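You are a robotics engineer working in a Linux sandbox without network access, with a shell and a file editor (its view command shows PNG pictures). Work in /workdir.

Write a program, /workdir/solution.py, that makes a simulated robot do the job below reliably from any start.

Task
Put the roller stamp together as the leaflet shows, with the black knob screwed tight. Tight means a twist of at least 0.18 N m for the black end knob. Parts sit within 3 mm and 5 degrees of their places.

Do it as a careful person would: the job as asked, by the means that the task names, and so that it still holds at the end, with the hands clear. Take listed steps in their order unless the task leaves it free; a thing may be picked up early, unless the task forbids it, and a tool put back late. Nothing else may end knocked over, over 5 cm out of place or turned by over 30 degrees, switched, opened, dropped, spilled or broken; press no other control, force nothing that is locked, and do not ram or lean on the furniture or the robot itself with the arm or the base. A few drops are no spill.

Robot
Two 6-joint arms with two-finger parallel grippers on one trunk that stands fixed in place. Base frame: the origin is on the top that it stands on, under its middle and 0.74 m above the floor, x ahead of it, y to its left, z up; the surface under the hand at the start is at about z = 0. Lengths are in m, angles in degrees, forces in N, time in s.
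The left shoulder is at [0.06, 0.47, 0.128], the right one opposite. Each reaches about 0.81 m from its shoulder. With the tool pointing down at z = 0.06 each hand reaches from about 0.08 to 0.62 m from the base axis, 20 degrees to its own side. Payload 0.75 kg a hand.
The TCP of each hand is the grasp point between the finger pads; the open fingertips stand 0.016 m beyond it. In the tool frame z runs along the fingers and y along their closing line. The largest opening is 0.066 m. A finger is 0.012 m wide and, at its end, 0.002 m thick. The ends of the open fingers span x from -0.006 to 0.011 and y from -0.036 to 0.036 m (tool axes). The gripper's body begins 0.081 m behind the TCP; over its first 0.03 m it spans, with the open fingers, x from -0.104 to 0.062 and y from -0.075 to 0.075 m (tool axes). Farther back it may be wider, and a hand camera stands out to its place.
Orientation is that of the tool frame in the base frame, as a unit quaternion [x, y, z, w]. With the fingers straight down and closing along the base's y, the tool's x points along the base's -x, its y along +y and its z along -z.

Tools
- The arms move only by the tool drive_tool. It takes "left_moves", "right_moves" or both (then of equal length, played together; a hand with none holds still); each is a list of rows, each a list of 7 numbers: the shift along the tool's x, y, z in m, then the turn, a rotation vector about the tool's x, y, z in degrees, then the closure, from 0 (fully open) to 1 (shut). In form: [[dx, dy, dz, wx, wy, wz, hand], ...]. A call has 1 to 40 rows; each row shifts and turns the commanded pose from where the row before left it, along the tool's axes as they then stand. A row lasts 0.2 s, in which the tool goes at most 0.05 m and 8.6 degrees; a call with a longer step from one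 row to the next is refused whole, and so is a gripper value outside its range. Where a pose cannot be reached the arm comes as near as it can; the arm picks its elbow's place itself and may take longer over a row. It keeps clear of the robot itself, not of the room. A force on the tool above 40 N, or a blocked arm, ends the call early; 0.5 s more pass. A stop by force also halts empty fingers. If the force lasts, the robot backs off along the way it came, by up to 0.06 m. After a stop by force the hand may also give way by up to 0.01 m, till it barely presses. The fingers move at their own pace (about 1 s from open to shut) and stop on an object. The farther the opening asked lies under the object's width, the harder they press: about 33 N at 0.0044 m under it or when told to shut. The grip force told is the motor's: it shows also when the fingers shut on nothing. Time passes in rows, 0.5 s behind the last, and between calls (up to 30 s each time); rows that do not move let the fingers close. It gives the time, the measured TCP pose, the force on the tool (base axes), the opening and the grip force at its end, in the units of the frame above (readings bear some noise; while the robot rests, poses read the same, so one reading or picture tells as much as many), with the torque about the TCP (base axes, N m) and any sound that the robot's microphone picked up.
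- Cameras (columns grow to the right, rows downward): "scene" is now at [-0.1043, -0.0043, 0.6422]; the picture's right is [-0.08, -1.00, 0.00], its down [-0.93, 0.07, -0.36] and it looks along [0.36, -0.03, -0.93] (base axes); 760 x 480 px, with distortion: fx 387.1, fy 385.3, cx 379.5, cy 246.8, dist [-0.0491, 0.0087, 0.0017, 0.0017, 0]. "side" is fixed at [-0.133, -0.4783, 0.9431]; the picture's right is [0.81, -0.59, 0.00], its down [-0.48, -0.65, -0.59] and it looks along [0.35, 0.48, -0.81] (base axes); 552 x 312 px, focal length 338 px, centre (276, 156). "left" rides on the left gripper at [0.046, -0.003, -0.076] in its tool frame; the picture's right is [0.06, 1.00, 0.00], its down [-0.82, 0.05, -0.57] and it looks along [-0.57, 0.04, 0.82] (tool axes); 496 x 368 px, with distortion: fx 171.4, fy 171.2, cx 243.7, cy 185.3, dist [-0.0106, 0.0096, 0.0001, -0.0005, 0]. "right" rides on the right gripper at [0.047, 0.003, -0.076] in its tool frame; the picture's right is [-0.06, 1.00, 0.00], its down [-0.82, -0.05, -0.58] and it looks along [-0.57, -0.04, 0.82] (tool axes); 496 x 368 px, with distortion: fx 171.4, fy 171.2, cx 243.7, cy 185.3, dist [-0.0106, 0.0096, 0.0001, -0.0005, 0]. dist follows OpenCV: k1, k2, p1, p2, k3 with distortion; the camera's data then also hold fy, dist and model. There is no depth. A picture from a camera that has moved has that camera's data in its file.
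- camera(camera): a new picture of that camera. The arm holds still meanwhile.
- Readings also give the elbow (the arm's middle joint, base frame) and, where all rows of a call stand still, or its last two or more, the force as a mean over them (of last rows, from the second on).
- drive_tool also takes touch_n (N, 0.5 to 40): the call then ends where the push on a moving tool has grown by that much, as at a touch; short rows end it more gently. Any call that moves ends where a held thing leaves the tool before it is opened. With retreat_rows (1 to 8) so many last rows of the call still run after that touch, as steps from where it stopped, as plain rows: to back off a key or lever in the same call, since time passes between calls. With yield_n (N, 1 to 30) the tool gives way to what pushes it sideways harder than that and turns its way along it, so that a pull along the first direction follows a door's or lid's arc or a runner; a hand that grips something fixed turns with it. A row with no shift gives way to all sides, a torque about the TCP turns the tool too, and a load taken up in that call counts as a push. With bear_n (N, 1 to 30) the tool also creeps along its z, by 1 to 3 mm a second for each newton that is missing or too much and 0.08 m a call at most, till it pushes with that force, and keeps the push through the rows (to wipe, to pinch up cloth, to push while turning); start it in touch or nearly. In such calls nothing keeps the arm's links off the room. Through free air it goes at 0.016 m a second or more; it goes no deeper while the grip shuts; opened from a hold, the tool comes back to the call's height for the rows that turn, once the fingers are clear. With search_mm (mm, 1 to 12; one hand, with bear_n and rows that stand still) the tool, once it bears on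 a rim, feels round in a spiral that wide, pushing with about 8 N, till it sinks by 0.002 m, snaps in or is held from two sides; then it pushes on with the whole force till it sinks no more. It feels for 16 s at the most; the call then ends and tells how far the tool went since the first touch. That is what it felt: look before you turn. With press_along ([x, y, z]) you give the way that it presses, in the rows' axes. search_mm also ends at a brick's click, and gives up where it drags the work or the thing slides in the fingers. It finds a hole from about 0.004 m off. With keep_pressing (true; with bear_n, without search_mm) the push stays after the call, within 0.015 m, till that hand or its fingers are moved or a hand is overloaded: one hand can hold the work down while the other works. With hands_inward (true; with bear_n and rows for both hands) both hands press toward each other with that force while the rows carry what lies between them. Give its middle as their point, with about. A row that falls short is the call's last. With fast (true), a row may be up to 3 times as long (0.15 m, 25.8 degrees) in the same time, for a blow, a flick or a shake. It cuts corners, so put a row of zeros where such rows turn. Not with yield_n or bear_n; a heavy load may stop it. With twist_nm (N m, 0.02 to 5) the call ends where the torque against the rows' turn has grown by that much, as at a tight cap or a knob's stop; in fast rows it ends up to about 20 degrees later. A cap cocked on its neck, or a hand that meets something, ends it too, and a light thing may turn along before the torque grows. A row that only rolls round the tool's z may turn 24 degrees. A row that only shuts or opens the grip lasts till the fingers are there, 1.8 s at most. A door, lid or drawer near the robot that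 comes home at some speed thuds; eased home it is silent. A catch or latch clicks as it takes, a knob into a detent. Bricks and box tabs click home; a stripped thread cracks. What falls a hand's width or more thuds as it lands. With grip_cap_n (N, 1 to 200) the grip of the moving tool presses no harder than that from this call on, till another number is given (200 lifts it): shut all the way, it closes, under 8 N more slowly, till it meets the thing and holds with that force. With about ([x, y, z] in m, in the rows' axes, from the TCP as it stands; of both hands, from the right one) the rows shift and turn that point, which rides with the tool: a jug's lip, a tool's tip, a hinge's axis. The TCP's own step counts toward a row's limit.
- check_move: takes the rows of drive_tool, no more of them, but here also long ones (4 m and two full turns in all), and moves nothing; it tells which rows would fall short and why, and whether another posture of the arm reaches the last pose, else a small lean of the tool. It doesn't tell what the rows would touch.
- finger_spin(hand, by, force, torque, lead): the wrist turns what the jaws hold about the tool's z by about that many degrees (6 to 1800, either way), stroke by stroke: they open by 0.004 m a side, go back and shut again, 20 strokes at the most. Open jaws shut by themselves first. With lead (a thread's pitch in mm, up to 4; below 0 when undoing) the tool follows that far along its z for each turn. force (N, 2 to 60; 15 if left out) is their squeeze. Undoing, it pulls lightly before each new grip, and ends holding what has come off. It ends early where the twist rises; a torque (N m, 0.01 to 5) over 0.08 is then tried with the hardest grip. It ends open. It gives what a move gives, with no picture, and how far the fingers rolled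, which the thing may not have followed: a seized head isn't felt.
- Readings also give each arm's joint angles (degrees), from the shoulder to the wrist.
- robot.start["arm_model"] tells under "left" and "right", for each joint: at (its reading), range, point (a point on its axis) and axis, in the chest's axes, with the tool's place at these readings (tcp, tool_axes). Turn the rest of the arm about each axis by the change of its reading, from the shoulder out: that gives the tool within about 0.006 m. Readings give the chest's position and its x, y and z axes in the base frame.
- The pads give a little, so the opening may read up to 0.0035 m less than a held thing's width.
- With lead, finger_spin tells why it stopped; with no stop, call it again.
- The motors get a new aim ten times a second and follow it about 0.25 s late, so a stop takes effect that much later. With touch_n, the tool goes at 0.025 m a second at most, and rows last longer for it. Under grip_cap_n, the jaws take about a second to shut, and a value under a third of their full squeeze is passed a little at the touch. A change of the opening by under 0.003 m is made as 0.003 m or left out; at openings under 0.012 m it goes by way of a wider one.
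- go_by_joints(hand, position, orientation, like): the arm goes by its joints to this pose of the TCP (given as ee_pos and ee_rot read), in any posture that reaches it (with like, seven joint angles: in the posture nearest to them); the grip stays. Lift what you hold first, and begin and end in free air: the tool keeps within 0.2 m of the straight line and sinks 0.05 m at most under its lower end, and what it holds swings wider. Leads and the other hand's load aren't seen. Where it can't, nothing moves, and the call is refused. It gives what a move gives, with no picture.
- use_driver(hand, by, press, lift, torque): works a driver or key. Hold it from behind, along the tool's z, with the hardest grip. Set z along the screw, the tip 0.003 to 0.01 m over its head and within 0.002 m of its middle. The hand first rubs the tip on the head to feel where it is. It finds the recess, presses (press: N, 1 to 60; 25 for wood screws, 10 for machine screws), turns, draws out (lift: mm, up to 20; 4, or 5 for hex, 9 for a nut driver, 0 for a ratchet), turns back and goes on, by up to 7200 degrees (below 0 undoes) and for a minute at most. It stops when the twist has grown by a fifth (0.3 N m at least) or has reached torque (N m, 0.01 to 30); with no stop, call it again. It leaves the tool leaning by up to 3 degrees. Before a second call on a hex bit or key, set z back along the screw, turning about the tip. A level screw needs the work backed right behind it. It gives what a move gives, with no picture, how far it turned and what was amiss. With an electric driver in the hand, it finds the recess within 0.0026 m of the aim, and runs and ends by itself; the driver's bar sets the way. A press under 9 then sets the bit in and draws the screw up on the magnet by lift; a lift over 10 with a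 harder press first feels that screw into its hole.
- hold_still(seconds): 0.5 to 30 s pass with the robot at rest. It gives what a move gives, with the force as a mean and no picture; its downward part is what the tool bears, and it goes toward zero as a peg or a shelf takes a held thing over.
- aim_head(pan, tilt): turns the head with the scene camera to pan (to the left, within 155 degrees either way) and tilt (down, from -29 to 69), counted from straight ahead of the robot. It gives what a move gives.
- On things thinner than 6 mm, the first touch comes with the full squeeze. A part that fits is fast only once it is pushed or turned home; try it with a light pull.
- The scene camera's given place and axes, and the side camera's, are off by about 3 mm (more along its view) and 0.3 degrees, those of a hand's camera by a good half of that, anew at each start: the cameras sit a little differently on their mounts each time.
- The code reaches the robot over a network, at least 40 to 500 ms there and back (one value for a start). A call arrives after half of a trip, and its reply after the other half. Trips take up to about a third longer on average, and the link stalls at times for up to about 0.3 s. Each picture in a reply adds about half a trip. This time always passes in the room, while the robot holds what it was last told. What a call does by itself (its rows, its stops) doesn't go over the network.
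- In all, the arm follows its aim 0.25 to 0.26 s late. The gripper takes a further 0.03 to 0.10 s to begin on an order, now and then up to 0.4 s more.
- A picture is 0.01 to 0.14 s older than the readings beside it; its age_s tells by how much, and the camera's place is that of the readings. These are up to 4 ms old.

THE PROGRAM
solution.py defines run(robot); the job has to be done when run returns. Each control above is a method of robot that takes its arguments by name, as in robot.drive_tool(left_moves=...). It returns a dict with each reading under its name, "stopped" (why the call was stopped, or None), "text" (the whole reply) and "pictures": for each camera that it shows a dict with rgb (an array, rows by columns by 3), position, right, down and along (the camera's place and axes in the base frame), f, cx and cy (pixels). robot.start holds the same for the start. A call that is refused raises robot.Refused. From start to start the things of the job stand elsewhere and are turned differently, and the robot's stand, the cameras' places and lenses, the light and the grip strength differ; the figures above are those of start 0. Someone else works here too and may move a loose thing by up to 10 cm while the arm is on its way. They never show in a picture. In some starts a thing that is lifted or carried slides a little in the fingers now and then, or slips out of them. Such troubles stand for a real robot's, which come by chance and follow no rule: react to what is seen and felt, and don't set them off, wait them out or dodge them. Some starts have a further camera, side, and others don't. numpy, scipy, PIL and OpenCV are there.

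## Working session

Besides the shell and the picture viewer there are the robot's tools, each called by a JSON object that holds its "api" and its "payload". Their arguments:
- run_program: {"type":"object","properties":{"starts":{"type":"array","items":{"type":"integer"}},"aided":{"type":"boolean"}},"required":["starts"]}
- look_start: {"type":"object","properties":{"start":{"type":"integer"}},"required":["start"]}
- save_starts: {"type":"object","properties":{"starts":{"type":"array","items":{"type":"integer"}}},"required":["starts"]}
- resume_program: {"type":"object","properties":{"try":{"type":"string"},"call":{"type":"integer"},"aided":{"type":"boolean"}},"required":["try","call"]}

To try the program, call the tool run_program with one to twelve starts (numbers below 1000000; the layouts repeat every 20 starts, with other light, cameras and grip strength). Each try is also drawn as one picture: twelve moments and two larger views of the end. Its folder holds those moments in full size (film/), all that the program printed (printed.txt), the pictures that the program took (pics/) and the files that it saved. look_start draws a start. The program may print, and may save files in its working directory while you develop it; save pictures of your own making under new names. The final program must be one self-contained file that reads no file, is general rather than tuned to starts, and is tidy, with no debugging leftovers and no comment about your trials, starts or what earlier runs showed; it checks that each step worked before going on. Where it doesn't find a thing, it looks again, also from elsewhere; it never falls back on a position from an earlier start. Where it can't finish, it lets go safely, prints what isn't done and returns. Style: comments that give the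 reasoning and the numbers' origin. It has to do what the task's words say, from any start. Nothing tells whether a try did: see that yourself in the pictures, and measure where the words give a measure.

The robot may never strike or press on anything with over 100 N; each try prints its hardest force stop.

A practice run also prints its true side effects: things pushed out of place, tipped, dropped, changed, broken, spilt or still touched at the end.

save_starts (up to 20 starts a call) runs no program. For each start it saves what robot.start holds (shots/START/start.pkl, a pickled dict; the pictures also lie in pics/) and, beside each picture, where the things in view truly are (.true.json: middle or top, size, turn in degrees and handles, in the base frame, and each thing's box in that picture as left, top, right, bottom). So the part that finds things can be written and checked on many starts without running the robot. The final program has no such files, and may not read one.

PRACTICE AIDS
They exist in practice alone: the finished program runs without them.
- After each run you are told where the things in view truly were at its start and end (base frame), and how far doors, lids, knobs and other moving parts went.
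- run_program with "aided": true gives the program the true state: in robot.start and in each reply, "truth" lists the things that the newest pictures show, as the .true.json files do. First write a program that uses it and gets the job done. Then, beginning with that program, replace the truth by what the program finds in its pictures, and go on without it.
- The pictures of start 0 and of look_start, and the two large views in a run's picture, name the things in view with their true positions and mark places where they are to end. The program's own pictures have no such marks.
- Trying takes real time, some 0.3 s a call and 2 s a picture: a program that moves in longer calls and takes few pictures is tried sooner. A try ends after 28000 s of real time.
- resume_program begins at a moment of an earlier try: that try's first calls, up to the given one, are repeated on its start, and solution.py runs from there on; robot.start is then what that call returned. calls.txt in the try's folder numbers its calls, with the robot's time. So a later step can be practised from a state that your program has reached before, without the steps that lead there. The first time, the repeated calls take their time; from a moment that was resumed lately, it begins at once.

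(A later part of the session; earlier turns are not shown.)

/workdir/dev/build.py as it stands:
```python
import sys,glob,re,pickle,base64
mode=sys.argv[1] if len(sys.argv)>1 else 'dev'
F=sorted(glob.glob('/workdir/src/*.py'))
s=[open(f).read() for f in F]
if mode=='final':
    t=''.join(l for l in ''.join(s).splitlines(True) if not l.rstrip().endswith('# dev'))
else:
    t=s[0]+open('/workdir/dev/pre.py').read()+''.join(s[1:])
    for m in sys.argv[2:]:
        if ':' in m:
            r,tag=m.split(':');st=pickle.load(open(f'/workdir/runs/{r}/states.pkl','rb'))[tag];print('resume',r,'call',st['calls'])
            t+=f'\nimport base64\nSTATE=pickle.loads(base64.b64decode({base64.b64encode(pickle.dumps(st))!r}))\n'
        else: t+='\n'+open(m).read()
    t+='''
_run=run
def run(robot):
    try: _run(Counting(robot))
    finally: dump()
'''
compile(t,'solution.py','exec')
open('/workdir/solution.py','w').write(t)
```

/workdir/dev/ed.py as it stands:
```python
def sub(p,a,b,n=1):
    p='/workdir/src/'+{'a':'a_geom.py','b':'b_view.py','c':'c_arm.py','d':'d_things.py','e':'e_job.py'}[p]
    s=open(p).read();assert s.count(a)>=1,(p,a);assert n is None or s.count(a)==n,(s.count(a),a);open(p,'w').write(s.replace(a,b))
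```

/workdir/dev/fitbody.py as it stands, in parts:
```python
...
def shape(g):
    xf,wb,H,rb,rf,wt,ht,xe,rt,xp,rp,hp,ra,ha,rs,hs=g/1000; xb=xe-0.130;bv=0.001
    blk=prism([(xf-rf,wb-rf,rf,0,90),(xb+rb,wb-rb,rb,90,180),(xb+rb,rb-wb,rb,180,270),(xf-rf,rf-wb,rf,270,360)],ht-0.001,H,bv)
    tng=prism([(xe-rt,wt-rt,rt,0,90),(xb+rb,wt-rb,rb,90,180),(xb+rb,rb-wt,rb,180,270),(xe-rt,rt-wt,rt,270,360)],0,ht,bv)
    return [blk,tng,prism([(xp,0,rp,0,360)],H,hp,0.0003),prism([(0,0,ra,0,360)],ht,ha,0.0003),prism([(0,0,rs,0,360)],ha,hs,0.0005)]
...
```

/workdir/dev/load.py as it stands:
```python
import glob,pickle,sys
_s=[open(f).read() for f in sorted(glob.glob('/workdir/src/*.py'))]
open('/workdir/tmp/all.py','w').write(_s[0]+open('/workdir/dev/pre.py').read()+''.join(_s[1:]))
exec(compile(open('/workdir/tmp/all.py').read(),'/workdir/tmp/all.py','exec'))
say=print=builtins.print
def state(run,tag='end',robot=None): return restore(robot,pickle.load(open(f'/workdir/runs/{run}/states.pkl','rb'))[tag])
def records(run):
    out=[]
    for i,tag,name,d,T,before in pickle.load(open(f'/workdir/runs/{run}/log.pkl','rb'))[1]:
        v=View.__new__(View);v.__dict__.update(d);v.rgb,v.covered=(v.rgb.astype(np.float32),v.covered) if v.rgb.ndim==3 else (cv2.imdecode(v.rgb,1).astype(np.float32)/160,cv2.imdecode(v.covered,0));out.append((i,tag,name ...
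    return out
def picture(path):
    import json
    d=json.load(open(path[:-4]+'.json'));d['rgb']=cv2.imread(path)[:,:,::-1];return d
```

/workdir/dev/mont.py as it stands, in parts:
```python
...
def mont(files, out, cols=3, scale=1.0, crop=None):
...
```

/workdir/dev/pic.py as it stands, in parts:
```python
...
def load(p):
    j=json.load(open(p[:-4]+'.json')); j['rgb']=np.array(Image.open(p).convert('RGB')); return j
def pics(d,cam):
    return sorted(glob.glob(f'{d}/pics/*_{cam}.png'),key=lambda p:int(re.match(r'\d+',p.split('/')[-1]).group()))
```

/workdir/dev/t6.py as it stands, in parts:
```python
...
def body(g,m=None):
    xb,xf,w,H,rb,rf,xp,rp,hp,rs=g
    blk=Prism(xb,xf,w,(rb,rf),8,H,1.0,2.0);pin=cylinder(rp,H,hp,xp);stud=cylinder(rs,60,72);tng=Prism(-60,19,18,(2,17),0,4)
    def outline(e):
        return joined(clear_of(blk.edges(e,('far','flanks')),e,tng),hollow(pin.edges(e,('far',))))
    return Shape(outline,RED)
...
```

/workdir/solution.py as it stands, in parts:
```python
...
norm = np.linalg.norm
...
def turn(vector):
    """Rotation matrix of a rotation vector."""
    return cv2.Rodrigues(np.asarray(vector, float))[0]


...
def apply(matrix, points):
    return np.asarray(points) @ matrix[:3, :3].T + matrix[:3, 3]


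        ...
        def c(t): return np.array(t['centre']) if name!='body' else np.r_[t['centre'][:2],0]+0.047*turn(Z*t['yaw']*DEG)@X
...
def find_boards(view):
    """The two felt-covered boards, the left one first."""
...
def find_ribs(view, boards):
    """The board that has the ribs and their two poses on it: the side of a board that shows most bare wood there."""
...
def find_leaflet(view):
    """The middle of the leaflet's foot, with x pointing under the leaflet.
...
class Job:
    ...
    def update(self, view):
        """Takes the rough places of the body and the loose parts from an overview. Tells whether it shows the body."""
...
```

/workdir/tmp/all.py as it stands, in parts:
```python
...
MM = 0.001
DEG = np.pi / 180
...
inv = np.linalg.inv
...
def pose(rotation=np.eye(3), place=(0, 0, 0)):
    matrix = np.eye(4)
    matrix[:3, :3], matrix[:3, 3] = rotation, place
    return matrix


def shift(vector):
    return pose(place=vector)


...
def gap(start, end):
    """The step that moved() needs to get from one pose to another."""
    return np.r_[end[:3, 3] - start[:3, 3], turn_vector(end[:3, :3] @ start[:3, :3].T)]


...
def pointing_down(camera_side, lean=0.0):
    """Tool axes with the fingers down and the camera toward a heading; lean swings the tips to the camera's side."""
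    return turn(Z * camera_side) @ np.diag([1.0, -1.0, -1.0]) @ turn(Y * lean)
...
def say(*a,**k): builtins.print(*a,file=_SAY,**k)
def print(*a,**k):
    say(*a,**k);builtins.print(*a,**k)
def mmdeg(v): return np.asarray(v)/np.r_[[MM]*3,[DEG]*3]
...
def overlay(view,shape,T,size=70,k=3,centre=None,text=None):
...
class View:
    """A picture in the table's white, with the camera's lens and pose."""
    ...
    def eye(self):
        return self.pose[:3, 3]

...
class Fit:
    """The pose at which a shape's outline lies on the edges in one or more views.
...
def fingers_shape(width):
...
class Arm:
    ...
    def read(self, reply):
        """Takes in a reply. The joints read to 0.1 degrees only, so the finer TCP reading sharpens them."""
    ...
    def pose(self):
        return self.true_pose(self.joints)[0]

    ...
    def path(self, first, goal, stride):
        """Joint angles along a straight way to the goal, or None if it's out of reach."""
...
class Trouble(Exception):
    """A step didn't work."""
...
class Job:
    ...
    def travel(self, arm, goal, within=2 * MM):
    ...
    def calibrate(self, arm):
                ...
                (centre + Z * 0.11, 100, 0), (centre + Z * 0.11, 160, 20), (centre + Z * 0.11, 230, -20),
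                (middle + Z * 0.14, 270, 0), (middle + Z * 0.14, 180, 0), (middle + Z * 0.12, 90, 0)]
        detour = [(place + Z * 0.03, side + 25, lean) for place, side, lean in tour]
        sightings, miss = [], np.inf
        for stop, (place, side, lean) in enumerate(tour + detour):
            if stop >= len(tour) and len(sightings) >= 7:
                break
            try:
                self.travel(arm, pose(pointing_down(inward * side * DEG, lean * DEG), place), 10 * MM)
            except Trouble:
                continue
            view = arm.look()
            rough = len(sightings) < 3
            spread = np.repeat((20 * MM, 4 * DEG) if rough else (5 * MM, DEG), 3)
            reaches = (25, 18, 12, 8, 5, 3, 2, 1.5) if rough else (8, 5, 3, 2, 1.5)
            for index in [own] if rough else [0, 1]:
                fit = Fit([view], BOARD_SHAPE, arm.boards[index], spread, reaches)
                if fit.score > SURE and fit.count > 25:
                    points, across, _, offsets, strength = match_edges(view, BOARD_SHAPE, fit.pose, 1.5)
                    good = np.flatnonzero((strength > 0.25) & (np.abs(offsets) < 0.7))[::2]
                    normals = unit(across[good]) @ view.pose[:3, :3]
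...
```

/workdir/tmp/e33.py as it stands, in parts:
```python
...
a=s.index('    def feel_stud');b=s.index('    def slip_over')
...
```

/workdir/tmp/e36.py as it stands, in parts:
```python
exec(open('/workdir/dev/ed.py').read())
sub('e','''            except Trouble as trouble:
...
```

View /workdir/tmp/a.png

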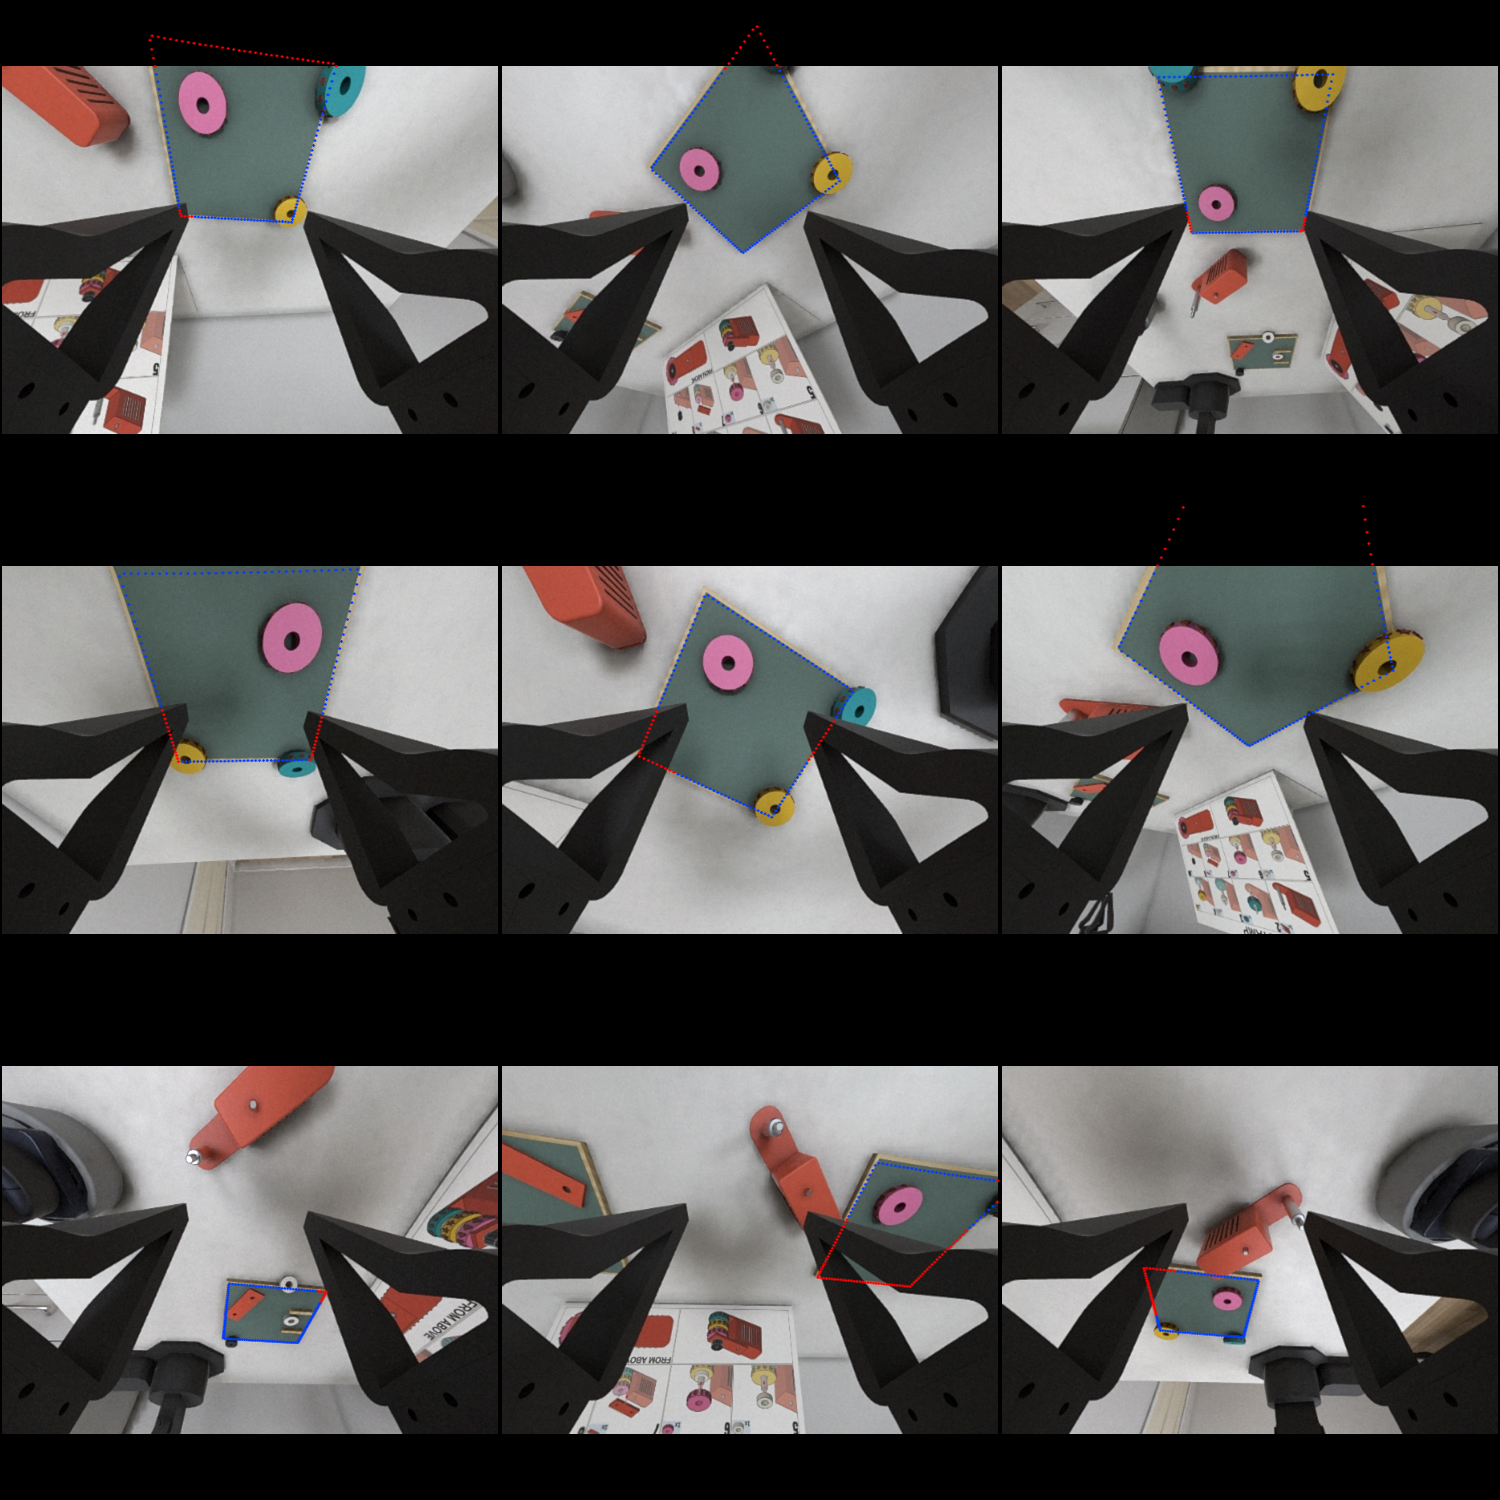

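```bash
cd /workdir && cat > tmp/c2.py <<'EOF'
exec(open('/workdir/dev/load.py').read())
sys.path.insert(0,'/workdir/dev');from pic import pics;from mont import mont
job=state('040_start4021');arm=job.left
ims=[]
for k,p in enumerate(pics('runs/040_start4021','left')[0:10]):
    v=View(picture(p));v.pose=arm.told_mount
    f=Fit([v],fingers_shape(0.066),np.eye(4),[2*MM]*3+[0.2*DEG]*3,(12,8,5,3,2,1.5))
    g=Fit([v],fingers_shape(0.066),np.eye(4),[2*MM]*3+[0.2*DEG]*3,(25,18,12,8,5,3,2,1.5))
    print(p[-12:],round(f.score,2),mmdeg(gap(arm.told_mount,inv(f.pose)@v.pose)),round(g.score,2),mmdeg(gap(arm.told_mount,inv(g.pose)@v.pose)))
    if k in(1,2): ims.append(overlay(v,fingers_shape(0.066),f.pose,150,2.5,centre=(248,184)))
mont(ims,'/workdir/tmp/a.png',2)
EOF
python tmp/c2.py
```

```text
000_left.png 0.76 [-5.9  -0.1   1.51  0.01 -0.04 -0.12] 0.76 [-5.91 -0.1   1.51  0.01 -0.04 -0.12]
007_left.png 0.15 [-1.98 -0.06  1.42  0.    0.    0.  ] 0.15 [-2.01 -0.05  1.42  0.    0.   -0.  ]
010_left.png 0.14 [-1.97 -0.05  1.46 -0.    0.    0.01] 0.15 [-2.14 -0.04  1.47  0.01 -0.   -0.01]
013_left.png 0.13 [-1.93  0.03  1.42  0.01  0.   -0.01] 0.76 [-5.9  -0.11  1.4  -0.01 -0.06 -0.14]
016_left.png 0.14 [-1.68 -0.09  1.28 -0.    0.    0.  ] 0.14 [-1.81 -0.08  1.27  0.01 -0.   -0.  ]
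018_left.png 0.14 [-1.82 -0.07  1.37 -0.    0.    0.01] 0.14 [-1.98 -0.06  1.37  0.    0.   -0.  ]
021_left.png 0.14 [-1.75 -0.06  1.47  0.   -0.   -0.  ] 0.69 [-5.83  0.01  1.55  0.02 -0.05 -0.04]
024_left.png 0.14 [-1.99 -0.04  1.47  0.01  0.   -0.01] 0.71 [-5.88 -0.05  1.51 -0.01 -0.05 -0.08]
027_left.png 0.13 [-1.97 -0.05  1.39  0.   -0.   -0.  ] 0.14 [-1.97 -0.04  1.39  0.   -0.   -0.  ]
029_left.png 0.14 [-1.88 -0.09  1.54  0.   -0.   -0.01] 0.74 [-5.93 -0.15  1.48  0.01 -0.05 -0.16]
```

View /workdir/tmp/a.png

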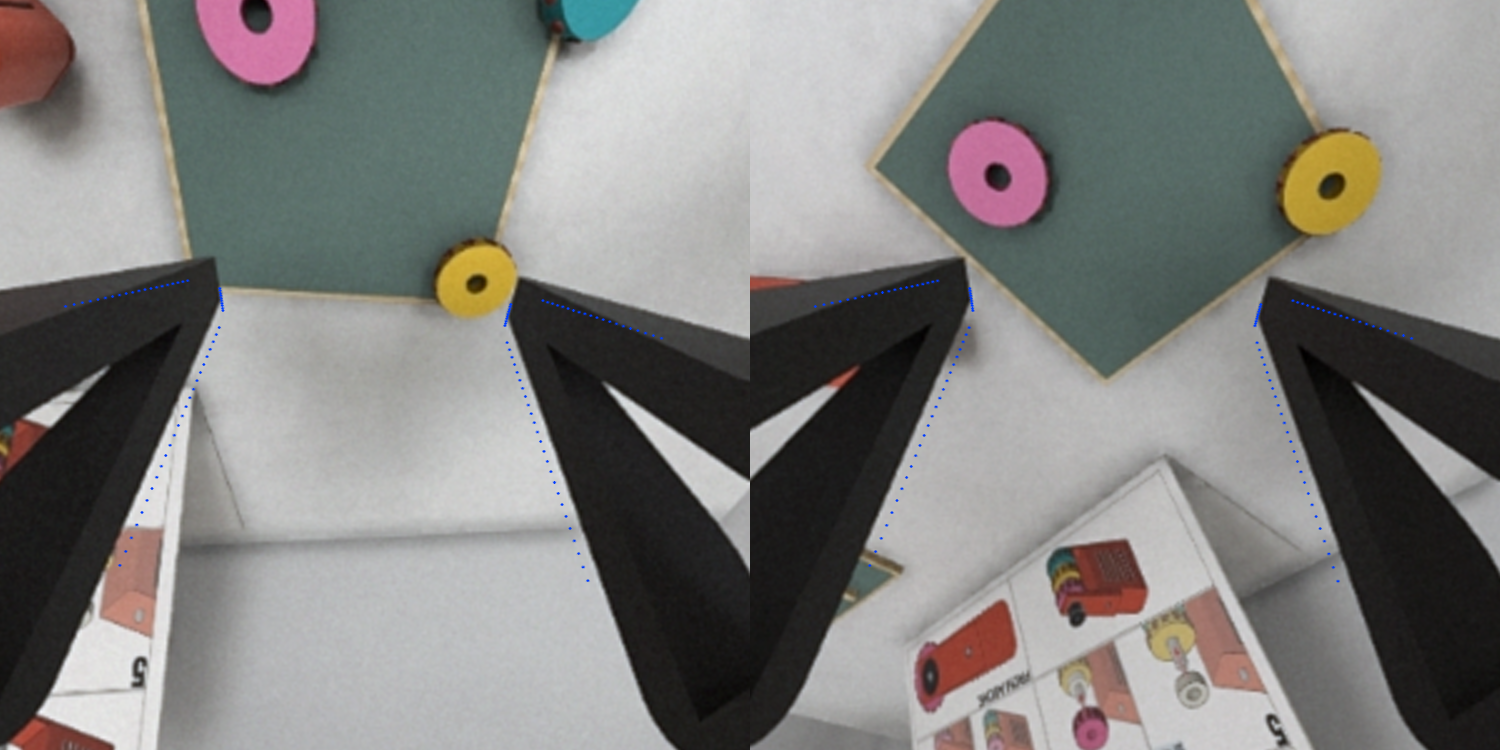

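```bash
cd /workdir && sed -n '/^class View/,/self.covered = /p' src/b_view.py; sed -n '/    def look(self)/,/return view/p' src/c_arm.py; df -h /workdir | tail -1; du -sh runs shots
```

```text
class View:
    """A picture in the table's white, with the camera's lens and pose."""

    def __init__(self, picture):
        rgb = picture["rgb"].astype(np.float32)
        sample = rgb[::4, ::4].reshape(-1, 3)
        pale = sample.min(1)
        self.rgb = rgb / np.median(sample[pale >= np.percentile(pale, 80)], axis=0).astype(np.float32)
        axes = np.array([picture["right"], picture["down"], picture["along"]]).T
        self.pose = pose(Rotation.from_matrix(axes).as_matrix(), picture["position"])
        self.lens = np.array([[picture["f"], 0, picture["cx"]],
                              [0, picture.get("fy", picture["f"]), picture["cy"]], [0, 0, 1.0]])
        self.bend = np.array(picture.get("dist", np.zeros(5)), float)
        self.covered = np.zeros(rgb.shape[:2], np.uint8)
    def look(self):
        """A picture of the hand's camera, at its true pose and with the fingers marked as covering it."""
        reply = self.robot.camera(camera=self.side)
        note_truth(reply)  # dev
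        view = View(reply["pictures"][self.side])
        # The arm creeps a little even at rest; the camera's told pose says where it has got to.
        tool, jacobian = self.chain(self.joints)
        self.joints = self.joints + np.linalg.solve(jacobian, gap(tool, view.pose @ inv(self.told_mount)))
        if self.mount is None:
            # The camera sits a millimetre or two off its told place; the fingers in its picture show how.
            view.pose = self.told_mount
            fingers = Fit([view], fingers_shape(self.width), np.eye(4), [2 * MM] * 3 + [0.2 * DEG] * 3,
                          (12, 8, 5, 3, 2, 1.5))
            self.mount = inv(fingers.pose) @ view.pose
        view.pose, view.joints, view.tool = self.pose @ self.mount, self.joints, self.pose
        for side in (1, -1):
            root = np.array([[-25, 8, -50], [25, 20, -35], [30, 30, -40], [0, 60, -60]]) * MM + Y * self.width / 2
            tip = np.array([[7.7, 0, 16.3]]) * MM + Y * self.width / 2
            corners = np.vstack([finger_lines(self.width, side).reshape(-1, 3), np.vstack([root, tip]) * [1, side, 1]])
            view.paint(view.covered, apply(self.pose, corners), 3)
        return view
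/dev/vda        252G   12G   70G  15% /
9.8G	runs
77M	shots
```

{"api": "save_starts", "payload": {"starts": [7000,7001,7002,7003,7004,7005,7006,7007,7008,7009,7010,7011,7012,7013,7014,7015,7016,7017,7018,7019]}}

```text
shots/7000: start.pkl, pics/000_scene.true.json, pics/000_right.true.json, pics/000_left.true.json, pics/000_side.true.json
shots/7001: start.pkl, pics/000_scene.true.json, pics/000_right.true.json, pics/000_left.true.json, pics/000_side.true.json
shots/7002: start.pkl, pics/000_scene.true.json, pics/000_right.true.json, pics/000_left.true.json, pics/000_side.true.json
shots/7003: start.pkl, pics/000_scene.true.json, pics/000_right.true.json, pics/000_left.true.json, pics/000_side.true.json
shots/7004: start.pkl, pics/000_scene.true.json, pics/000_right.true.json, pics/000_left.true.json, pics/000_side.true.json
shots/7005: start.pkl, pics/000_scene.true.json, pics/000_right.true.json, pics/000_left.true.json, pics/000_side.true.json
shots/7006: start.pkl, pics/000_scene.true.json, pics/000_right.true.json, pics/000_left.true.json, pics/000_side.true.json
shots/7007: start.pkl, pics/000_scene.true.json, pics/000_right.true.json, pics/000_left.true.json, pics/000_side.true.json
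shots/7008: start.pkl, pics/000_scene.true.json, pics/000_right.true.json, pics/000_left.true.json, pics/000_side.true.json
shots/7009: start.pkl, pics/000_scene.true.json, pics/000_right.true.json, pics/000_left.true.json, pics/000_side.true.json
shots/7010: start.pkl, pics/000_scene.true.json, pics/000_right.true.json, pics/000_left.true.json, pics/000_side.true.json
shots/7011: start.pkl, pics/000_scene.true.json, pics/000_right.true.json, pics/000_left.true.json, pics/000_side.true.json
shots/7012: start.pkl, pics/000_scene.true.json, pics/000_right.true.json, pics/000_left.true.json, pics/000_side.true.json
shots/7013: start.pkl, pics/000_scene.true.json, pics/000_right.true.json, pics/000_left.true.json, pics/000_side.true.json
shots/7014: start.pkl, pics/000_scene.true.json, pics/000_right.true.json, pics/000_left.true.json, pics/000_side.true.json
shots/7015: start.pkl, pics/000_scene.true.json, pics/000_right.true.json, pics/000_left.true.json, pics/000_side.true.json
shots/7016: start.pkl, pics/000_scene.true.json, pics/000_right.true.json, pics/000_left.true.json, pics/000_side.true.json
shots/7017: start.pkl, pics/000_scene.true.json, pics/000_right.true.json, pics/000_left.true.json, pics/000_side.true.json
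shots/7018: start.pkl, pics/000_scene.true.json, pics/000_right.true.json, pics/000_left.true.json, pics/000_side.true.json
shots/7019: start.pkl, pics/000_scene.true.json, pics/000_right.true.json, pics/000_left.true.json, pics/000_side.true.json
```

```bash
cd /workdir && cat > tmp/e40.py <<'EOF'
exec(open('/workdir/dev/ed.py').read())
sub('b','''class View:
    """A picture in the table's white, with the camera's lens and pose."""

    def __init__(self, picture):
        rgb = picture["rgb"].astype(np.float32)
        sample = rgb[::4, ::4].reshape(-1, 3)
        pale = sample.min(1)
        self.rgb = rgb / np.median(sample[pale >= np.percentile(pale, 80)], axis=0).astype(np.float32)
''','''def balanced(rgb):
    """The picture with the table, which makes up its palest fifth, as (1, 1, 1).

    Bright or coloured light can saturate a channel there. So the cast is taken from unsaturated pixels, the level
    from the weakest channel, and a saturated channel is raised to the pixel's brightest one.
    """
    def palest(sample):
        return np.median(sample[sample.min(1) >= np.percentile(sample.min(1), 80)], axis=0)

    sample, saturated = rgb[::4, ::4].reshape(-1, 3), 250
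    cast = palest(sample[sample.max(1) < saturated])
    relative = (rgb / cast * cast.min() / palest(sample)[np.argmin(cast)]).astype(np.float32)
    return np.where(rgb < saturated, relative, relative.max(-1, keepdims=True))


class View:
    """A picture in the table's white, with the camera's lens and pose."""

    def __init__(self, picture):
        self.rgb = balanced(picture["rgb"])
''')
sub('b','np.zeros(rgb.shape[:2], np.uint8)','np.zeros(self.rgb.shape[:2], np.uint8)')
sub('c','''            # The camera sits a millimetre or two off its told place; the fingers in its picture show how.
            view.pose = self.told_mount
            fingers = Fit([view], fingers_shape(self.width), np.eye(4), [2 * MM] * 3 + [0.2 * DEG] * 3,
                          (12, 8, 5, 3, 2, 1.5))
            self.mount = inv(fingers.pose) @ view.pose
''','''            self.find_mount(view)
''')
sub('c','''    def look(self):
''','''    def find_mount(self, view):
        """The camera sits some millimetres off its told place; the fingers in its picture show how.

        They are so near that a millimetre is two or three pixels, so the fit starts from places all round.
        """
        view.pose = self.told_mount
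        starts = [shift(np.array([x, y, z]) * MM) for x in (0, -3, 3, -6, 6) for y in (0, -4, 4) for z in (0, -4, 4)]
        fit = max((Fit([view], fingers_shape(self.width), np.eye(4), [2 * MM] * 3 + [0.2 * DEG] * 3, start=start)
                   for start in starts), key=lambda fit: fit.score)
        say("fingers", round(fit.score, 2), mmdeg(gap(np.eye(4), fit.pose)))  # dev
        if fit.score < 0.45:
            raise Trouble(f"the {self.side} hand's fingers don't stand out in its picture")
        self.mount = inv(fit.pose) @ view.pose

    def look(self):
''')
sub('e','''                self.travel(arm, pose(pointing_down(inward * side * DEG, lean * DEG), place), 10 * MM)
            except Trouble:
                continue
            view = arm.look()
''','''                self.travel(arm, pose(pointing_down(inward * side * DEG, lean * DEG), place), 10 * MM)
                view = arm.look()
            except Trouble:
                continue
''')
EOF
python tmp/e40.py; python dev/build.py final; python tmp/unused.py; cat shots/7000/pics/000_scene.true.json | head -c 900; python - <<'EOF'
import pickle
s=pickle.load(open('/workdir/shots/7000/start.pkl','rb'));print(s.keys())
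EOF
```

```text
unused def run
undefined []
{"time_s": 0.0, "things": [{"name": "roller stamp body", "centre": [0.267, 0.052, 0.036], "size": [0.13, 0.038, 0.072], "yaw": -32.0, "tilt": 0, "foot_top_z": [0.0, 0.072], "box": [343, 233, 396, 298]}, {"name": "teal dot wheel", "centre": [0.351, 0.267, 0.015], "size": [0.046, 0.043, 0.012], "yaw": -30.0, "tilt": 0, "foot_top_z": [0.009, 0.021], "box": [261, 213, 285, 235]}, {"name": "white spacer", "centre": [0.171, -0.209, 0.013], "size": [0.028, 0.027, 0.008], "yaw": -77.0, "tilt": 0, "foot_top_z": [0.009, 0.017], "box": [506, 317, 523, 333]}, {"name": "yellow star wheel", "centre": [0.267, 0.265, 0.015], "size": [0.046, 0.043, 0.012], "yaw": 95.0, "tilt": 0, "foot_top_z": [0.009, 0.021], "box": [250, 247, 276, 271]}, {"name": "white spacer", "centre": [0.185, -0.273, 0.013], "size": [0.028, 0.027, 0.008], "yaw": -63.0, "tilt": 0, "foot_top_z": [0.009, 0.017], "box": [541, 312, 558, dict_keys(['stopped', 'text', 'time', 'left_ee_pos', 'left_ee_rot', 'left_ft_force', 'left_torque', 'left_gripper_width', 'left_gripper_force', 'left_joint angles', 'left_elbow', 'right_ee_pos', 'right_ee_rot', 'right_ft_force', 'right_torque', 'right_gripper_width', 'right_gripper_force', 'right_joint angles', 'right_elbow', 'chest position', 'chest axes', 'head pan, tilt', 'pictures', 'arm_model'])
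```

{"api": "save_starts", "payload": {"starts": [7020,7021,7022,7023,7024,7025,7026,7027,7028,7029,7030,7031,7032,7033,7034,7035,7036,7037,7038,7039]}}

```text
shots/7020: start.pkl, pics/000_scene.true.json, pics/000_right.true.json, pics/000_left.true.json, pics/000_side.true.json
shots/7021: start.pkl, pics/000_scene.true.json, pics/000_right.true.json, pics/000_left.true.json, pics/000_side.true.json
shots/7022: start.pkl, pics/000_scene.true.json, pics/000_right.true.json, pics/000_left.true.json, pics/000_side.true.json
shots/7023: start.pkl, pics/000_scene.true.json, pics/000_right.true.json, pics/000_left.true.json, pics/000_side.true.json
shots/7024: start.pkl, pics/000_scene.true.json, pics/000_right.true.json, pics/000_left.true.json, pics/000_side.true.json
shots/7025: start.pkl, pics/000_scene.true.json, pics/000_right.true.json, pics/000_left.true.json, pics/000_side.true.json
shots/7026: start.pkl, pics/000_scene.true.json, pics/000_right.true.json, pics/000_left.true.json, pics/000_side.true.json
shots/7027: start.pkl, pics/000_scene.true.json, pics/000_right.true.json, pics/000_left.true.json, pics/000_side.true.json
shots/7028: start.pkl, pics/000_scene.true.json, pics/000_right.true.json, pics/000_left.true.json, pics/000_side.true.json
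shots/7029: start.pkl, pics/000_scene.true.json, pics/000_right.true.json, pics/000_left.true.json, pics/000_side.true.json
shots/7030: start.pkl, pics/000_scene.true.json, pics/000_right.true.json, pics/000_left.true.json, pics/000_side.true.json
shots/7031: start.pkl, pics/000_scene.true.json, pics/000_right.true.json, pics/000_left.true.json, pics/000_side.true.json
shots/7032: start.pkl, pics/000_scene.true.json, pics/000_right.true.json, pics/000_left.true.json, pics/000_side.true.json
shots/7033: start.pkl, pics/000_scene.true.json, pics/000_right.true.json, pics/000_left.true.json, pics/000_side.true.json
shots/7034: start.pkl, pics/000_scene.true.json, pics/000_right.true.json, pics/000_left.true.json, pics/000_side.true.json
shots/7035: start.pkl, pics/000_scene.true.json, pics/000_right.true.json, pics/000_left.true.json, pics/000_side.true.json
shots/7036: start.pkl, pics/000_scene.true.json, pics/000_right.true.json, pics/000_left.true.json, pics/000_side.true.json
shots/7037: start.pkl, pics/000_scene.true.json, pics/000_right.true.json, pics/000_left.true.json, pics/000_side.true.json
shots/7038: start.pkl, pics/000_scene.true.json, pics/000_right.true.json, pics/000_left.true.json, pics/000_side.true.json
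shots/7039: start.pkl, pics/000_scene.true.json, pics/000_right.true.json, pics/000_left.true.json, pics/000_side.true.json
```

{"api": "save_starts", "payload": {"starts": [7040,7041,7042,7043,7044,7045,7046,7047,7048,7049,7050,7051,7052,7053,7054,7055,7056,7057,7058,7059]}}

```text
shots/7040: start.pkl, pics/000_scene.true.json, pics/000_right.true.json, pics/000_left.true.json, pics/000_side.true.json
shots/7041: start.pkl, pics/000_scene.true.json, pics/000_right.true.json, pics/000_left.true.json, pics/000_side.true.json
shots/7042: start.pkl, pics/000_scene.true.json, pics/000_right.true.json, pics/000_left.true.json, pics/000_side.true.json
shots/7043: start.pkl, pics/000_scene.true.json, pics/000_right.true.json, pics/000_left.true.json, pics/000_side.true.json
shots/7044: start.pkl, pics/000_scene.true.json, pics/000_right.true.json, pics/000_left.true.json, pics/000_side.true.json
shots/7045: start.pkl, pics/000_scene.true.json, pics/000_right.true.json, pics/000_left.true.json, pics/000_side.true.json
shots/7046: start.pkl, pics/000_scene.true.json, pics/000_right.true.json, pics/000_left.true.json, pics/000_side.true.json
shots/7047: start.pkl, pics/000_scene.true.json, pics/000_right.true.json, pics/000_left.true.json, pics/000_side.true.json
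shots/7048: start.pkl, pics/000_scene.true.json, pics/000_right.true.json, pics/000_left.true.json, pics/000_side.true.json
shots/7049: start.pkl, pics/000_scene.true.json, pics/000_right.true.json, pics/000_left.true.json, pics/000_side.true.json
shots/7050: start.pkl, pics/000_scene.true.json, pics/000_right.true.json, pics/000_left.true.json, pics/000_side.true.json
shots/7051: start.pkl, pics/000_scene.true.json, pics/000_right.true.json, pics/000_left.true.json, pics/000_side.true.json
shots/7052: start.pkl, pics/000_scene.true.json, pics/000_right.true.json, pics/000_left.true.json, pics/000_side.true.json
shots/7053: start.pkl, pics/000_scene.true.json, pics/000_right.true.json, pics/000_left.true.json, pics/000_side.true.json
shots/7054: start.pkl, pics/000_scene.true.json, pics/000_right.true.json, pics/000_left.true.json, pics/000_side.true.json
shots/7055: start.pkl, pics/000_scene.true.json, pics/000_right.true.json, pics/000_left.true.json, pics/000_side.true.json
shots/7056: start.pkl, pics/000_scene.true.json, pics/000_right.true.json, pics/000_left.true.json, pics/000_side.true.json
shots/7057: start.pkl, pics/000_scene.true.json, pics/000_right.true.json, pics/000_left.true.json, pics/000_side.true.json
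shots/7058: start.pkl, pics/000_scene.true.json, pics/000_right.true.json, pics/000_left.true.json, pics/000_side.true.json
shots/7059: start.pkl, pics/000_scene.true.json, pics/000_right.true.json, pics/000_left.true.json, pics/000_side.true.json
```

{"api": "save_starts", "payload": {"starts": [7060,7061,7062,7063,7064,7065,7066,7067,7068,7069,7070,7071,7072,7073,7074,7075,7076,7077,7078,7079]}}

```text
shots/7060: start.pkl, pics/000_scene.true.json, pics/000_right.true.json, pics/000_left.true.json, pics/000_side.true.json
shots/7061: start.pkl, pics/000_scene.true.json, pics/000_right.true.json, pics/000_left.true.json, pics/000_side.true.json
shots/7062: start.pkl, pics/000_scene.true.json, pics/000_right.true.json, pics/000_left.true.json, pics/000_side.true.json
shots/7063: start.pkl, pics/000_scene.true.json, pics/000_right.true.json, pics/000_left.true.json, pics/000_side.true.json
shots/7064: start.pkl, pics/000_scene.true.json, pics/000_right.true.json, pics/000_left.true.json, pics/000_side.true.json
shots/7065: start.pkl, pics/000_scene.true.json, pics/000_right.true.json, pics/000_left.true.json, pics/000_side.true.json
shots/7066: start.pkl, pics/000_scene.true.json, pics/000_right.true.json, pics/000_left.true.json, pics/000_side.true.json
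shots/7067: start.pkl, pics/000_scene.true.json, pics/000_right.true.json, pics/000_left.true.json, pics/000_side.true.json
shots/7068: start.pkl, pics/000_scene.true.json, pics/000_right.true.json, pics/000_left.true.json, pics/000_side.true.json
shots/7069: start.pkl, pics/000_scene.true.json, pics/000_right.true.json, pics/000_left.true.json, pics/000_side.true.json
shots/7070: start.pkl, pics/000_scene.true.json, pics/000_right.true.json, pics/000_left.true.json, pics/000_side.true.json
shots/7071: start.pkl, pics/000_scene.true.json, pics/000_right.true.json, pics/000_left.true.json, pics/000_side.true.json
shots/7072: start.pkl, pics/000_scene.true.json, pics/000_right.true.json, pics/000_left.true.json, pics/000_side.true.json
shots/7073: start.pkl, pics/000_scene.true.json, pics/000_right.true.json, pics/000_left.true.json, pics/000_side.true.json
shots/7074: start.pkl, pics/000_scene.true.json, pics/000_right.true.json, pics/000_left.true.json, pics/000_side.true.json
shots/7075: start.pkl, pics/000_scene.true.json, pics/000_right.true.json, pics/000_left.true.json, pics/000_side.true.json
shots/7076: start.pkl, pics/000_scene.true.json, pics/000_right.true.json, pics/000_left.true.json, pics/000_side.true.json
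shots/7077: start.pkl, pics/000_scene.true.json, pics/000_right.true.json, pics/000_left.true.json, pics/000_side.true.json
shots/7078: start.pkl, pics/000_scene.true.json, pics/000_right.true.json, pics/000_left.true.json, pics/000_side.true.json
shots/7079: start.pkl, pics/000_scene.true.json, pics/000_right.true.json, pics/000_left.true.json, pics/000_side.true.json
```

{"api": "save_starts", "payload": {"starts": [7080,7081,7082,7083,7084,7085,7086,7087,7088,7089,7090,7091,7092,7093,7094,7095,7096,7097,7098,7099]}}

```text
shots/7080: start.pkl, pics/000_scene.true.json, pics/000_right.true.json, pics/000_left.true.json, pics/000_side.true.json
shots/7081: start.pkl, pics/000_scene.true.json, pics/000_right.true.json, pics/000_left.true.json, pics/000_side.true.json
shots/7082: start.pkl, pics/000_scene.true.json, pics/000_right.true.json, pics/000_left.true.json, pics/000_side.true.json
shots/7083: start.pkl, pics/000_scene.true.json, pics/000_right.true.json, pics/000_left.true.json, pics/000_side.true.json
shots/7084: start.pkl, pics/000_scene.true.json, pics/000_right.true.json, pics/000_left.true.json, pics/000_side.true.json
shots/7085: start.pkl, pics/000_scene.true.json, pics/000_right.true.json, pics/000_left.true.json, pics/000_side.true.json
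shots/7086: start.pkl, pics/000_scene.true.json, pics/000_right.true.json, pics/000_left.true.json, pics/000_side.true.json
shots/7087: start.pkl, pics/000_scene.true.json, pics/000_right.true.json, pics/000_left.true.json, pics/000_side.true.json
shots/7088: start.pkl, pics/000_scene.true.json, pics/000_right.true.json, pics/000_left.true.json, pics/000_side.true.json
shots/7089: start.pkl, pics/000_scene.true.json, pics/000_right.true.json, pics/000_left.true.json, pics/000_side.true.json
shots/7090: start.pkl, pics/000_scene.true.json, pics/000_right.true.json, pics/000_left.true.json, pics/000_side.true.json
shots/7091: start.pkl, pics/000_scene.true.json, pics/000_right.true.json, pics/000_left.true.json, pics/000_side.true.json
shots/7092: start.pkl, pics/000_scene.true.json, pics/000_right.true.json, pics/000_left.true.json, pics/000_side.true.json
shots/7093: start.pkl, pics/000_scene.true.json, pics/000_right.true.json, pics/000_left.true.json, pics/000_side.true.json
shots/7094: start.pkl, pics/000_scene.true.json, pics/000_right.true.json, pics/000_left.true.json, pics/000_side.true.json
shots/7095: start.pkl, pics/000_scene.true.json, pics/000_right.true.json, pics/000_left.true.json, pics/000_side.true.json
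shots/7096: start.pkl, pics/000_scene.true.json, pics/000_right.true.json, pics/000_left.true.json, pics/000_side.true.json
shots/7097: start.pkl, pics/000_scene.true.json, pics/000_right.true.json, pics/000_left.true.json, pics/000_side.true.json
shots/7098: start.pkl, pics/000_scene.true.json, pics/000_right.true.json, pics/000_left.true.json, pics/000_side.true.json
shots/7099: start.pkl, pics/000_scene.true.json, pics/000_right.true.json, pics/000_left.true.json, pics/000_side.true.json
```

```bash
cd /workdir && grep -n "def balanced\|def find_mount" solution.py && cat > dev/sweep.py <<'EOF'
import sys,glob,pickle,json,time
sys.path[:0]=['/workdir','/workdir/dev']
from solution import *
np.set_printoptions(precision=2,suppress=True,linewidth=200)
class R:
    def __init__(s,st): s.start=st
def check(job,view,truth):
    out=[];T={}
    for t in truth: T.setdefault(t['name'],[]).append(t)
    boards,leaflet=find_boards(view),find_leaflet(view)
    if len(boards)!=2: return ['BOARDS %d'%len(boards)]
    if leaflet is None: return ['LEAFLET']
    for b,n in zip(boards,('wheel board','spacer board')):
        if n in T:
            e=norm(b[:2,3]-T[n][0]['centre'][:2])/MM
            if e>12: out.append(f'{n} off {e:.0f}')
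    if 'roller stamp leaflet' in T:
        t=T['roller stamp leaflet'][0];l=apply(inv(leaflet),t['centre'])/MM
        if not(60<l[0]<120) or abs(l[1])>40: out.append(f'leaflet {l}')
    job.boards=job.left.boards=job.right.boards=boards;job.leaflet=leaflet;job.ribs=find_ribs(view,boards)
    if job.ribs[0]!=1: out.append('RIBS')
    if not job.update(view): return out+['BODY']
    t=T['roller stamp body'][0];c=np.r_[t['centre'][:2],0]+0.047*turn(Z*t['yaw']*DEG)@X
    e=norm(job.body.pose[:2,3]-c[:2])/MM
    if e>12: out.append(f'body off {e:.0f}')
    for p in job.loose:
        key=[k for k in T if k.endswith(p.name.split()[-1]) and (not p.name.endswith('wheel') or k.startswith(p.name[:4]))]
        if not key: continue
        if p.pose is None: out.append(p.name+' none');continue
        e=min(norm(p.pose[:2,3]-t['centre'][:2]) for t in T[key[0]])/MM
        if e>20: out.append(f'{p.name} off {e:.0f}')
    return out
if __name__=='__main__':
  D=sorted(glob.glob('/workdir/shots/*'),key=lambda d:int(d.split('/')[-1]));k,n=int(sys.argv[1]),int(sys.argv[2])
  for d in D[k::n]:
    st=pickle.load(open(d+'/start.pkl','rb'));job=Job(R(st));o=d.split('/')[-1]
    for cam in('scene','left','right'):
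        rgb=st['pictures'][cam]['rgb'];s=rgb[::4,::4].reshape(-1,3);top=s[s.min(1)>=np.percentile(s.min(1),80)]
        o+=f" | {np.median(top,0).astype(int)} sat {(s.max(1)>=250).mean():.2f}"
    for arm in job.arms:
        v=View(st['pictures'][arm.side])
        try:
            arm.find_mount(v);T=v.pose@inv(arm.mount);sc=Fit([v],fingers_shape(arm.width),T,[1e-5]*6,(1.5,)).score
            o+=f" | F {sc:.2f} {T[:3,3]/MM}"
        except Trouble: o+=' | FINGERS'
    print(o,'||',check(job,View(st['pictures']['scene']),json.load(open(d+'/pics/000_scene.true.json'))['things']),flush=True)
EOF
(OMP_NUM_THREADS=1 python dev/sweep.py 0 2 > tmp/sw0.txt 2>&1 & OMP_NUM_THREADS=1 python dev/sweep.py 1 2 > tmp/sw1.txt 2>&1; wait); cat tmp/sw0.txt tmp/sw1.txt | wc -l; cat tmp/sw0.txt tmp/sw1.txt | sort -n | grep -v '|| \[\]' ; echo; cat tmp/sw?.txt | grep -o 'F [0-9.]*' | sort | head -12 | tr '\n' ' '; grep -c FINGERS tmp/sw?.txt; echo; cat tmp/sw?.txt | grep -E 'sat 0\.(0[5-9]|[1-9])' | cut -c1-120
```

```text
130:def balanced(rgb):
569:    def find_mount(self, view):
120
16 | [177 175 171] sat 0.00 | [149 148 141] sat 0.00 | [196 185 172] sat 0.00 | F 0.81 [ 0.19 -2.41  1.65] | F 0.77 [-0.71 -0.31  0.36] || ['second spacer off 105']
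17 | [188 182 164] sat 0.00 | [164 160 150] sat 0.00 | [159 153 143] sat 0.00 | F 0.81 [-0.1   2.41  0.44] | F 0.67 [ 0.29  0.87 -0.86] || ['second spacer off 139']
7016 | [213 210 204] sat 0.00 | [202 199 190] sat 0.00 | [189 187 186] sat 0.00 | F 0.77 [-2.15 -0.09 -0.09] | F 0.83 [-1.95  0.1   0.89] || ['second spacer off 98']
7017 | [206 200 190] sat 0.00 | [192 184 174] sat 0.00 | [156 149 139] sat 0.00 | F 0.79 [ 3.09  1.66 -2.14] | F 0.80 [ 1.55  1.12 -0.13] || ['second spacer off 141']
7036 | [210 211 209] sat 0.00 | [210 205 199] sat 0.00 | [181 175 165] sat 0.00 | F 0.76 [ 2.5  -0.25  0.42] | F 0.83 [-1.57 -0.25  3.74] || ['second spacer off 103']
7037 | [182 172 164] sat 0.00 | [171 164 159] sat 0.00 | [152 148 139] sat 0.00 | F 0.68 [-0.69 -2.    1.37] | F 0.71 [ 0.89  0.42 -0.83] || ['second spacer off 392']
7040 | [181 177 175] sat 0.00 | [189 174 165] sat 0.00 | [169 156 147] sat 0.00 | F 0.76 [ 2.11 -1.46 -1.06] | F 0.79 [-0.45 -0.43 -0.53] || ['wheel board off 15']
7056 | [202 197 186] sat 0.00 | [162 157 146] sat 0.00 | [185 185 174] sat 0.00 | F 0.82 [ 2.53 -0.07 -4.52] | F 0.70 [ 1.42 -2.34 -0.88] || ['second spacer off 99']
7057 | [173 166 160] sat 0.00 | [141 139 131] sat 0.00 | [156 150 138] sat 0.00 | F 0.79 [ 1.07 -3.64  0.43] | F 0.73 [ 0.17 -0.52 -0.91] || ['spacer board off 14', 'second spacer off 169']
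7076 | [203 197 186] sat 0.00 | [208 197 184] sat 0.00 | [183 175 162] sat 0.00 | F 0.74 [-0.97  0.54  0.51] | F 0.79 [-1.73  0.95  1.75] || ['second spacer off 96']
7077 | [178 176 165] sat 0.00 | [167 160 146] sat 0.00 | [158 157 148] sat 0.00 | F 0.80 [ 0.86 -0.93  0.55] | F 0.78 [-1.75  0.87  2.78] || ['second spacer none']
7091 | [183 180 170] sat 0.00 | [186 180 165] sat 0.00 | [162 155 144] sat 0.00 | F 0.80 [ 2.6  -1.78 -1.27] | F 0.73 [-2.35 -1.11  1.06] || ['second spacer off 49']
7096 | [245 218 197] sat 0.08 | [204 201 199] sat 0.00 | [206 196 189] sat 0.00 | F 0.78 [ 1.27 -1.37 -0.4 ] | F 0.70 [ 2.16 -1.08 -1.01] || ['second spacer off 102']
7097 | [209 200 190] sat 0.00 | [211 205 191] sat 0.00 | [172 168 158] sat 0.00 | F 0.78 [ 1.79 -0.45 -0.55] | F 0.75 [-0.58 -0.08 -0.65] || ['second spacer off 411']

F 0.67 F 0.67 F 0.68 F 0.68 F 0.68 F 0.68 F 0.69 F 0.69 F 0.70 F 0.70 F 0.70 F 0.70 tmp/sw0.txt:0
tmp/sw1.txt:0

14 | [254 253 249] sat 0.16 | [163 160 153] sat 0.00 | [160 164 157] sat 0.00 | F 0.81 [-0.25 -1.64  1.22] | F 0.76 [ 2.
7060 | [253 253 242] sat 0.14 | [202 190 172] sat 0.00 | [193 185 168] sat 0.00 | F 0.78 [ 0.87 -0.88  1.49] | F 0.77 [0
7082 | [240 228 218] sat 0.06 | [191 184 168] sat 0.00 | [180 180 167] sat 0.00 | F 0.75 [ 0.1  -1.23 -1.17] | F 0.74 [ 
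7096 | [245 218 197] sat 0.08 | [204 201 199] sat 0.00 | [206 196 189] sat 0.00 | F 0.78 [ 1.27 -1.37 -0.4 ] | F 0.70 [ 
7089 | [253 252 251] sat 0.16 | [197 191 190] sat 0.00 | [192 187 185] sat 0.00 | F 0.80 [-0.12  1.32 -1.48] | F 0.78 [-
```

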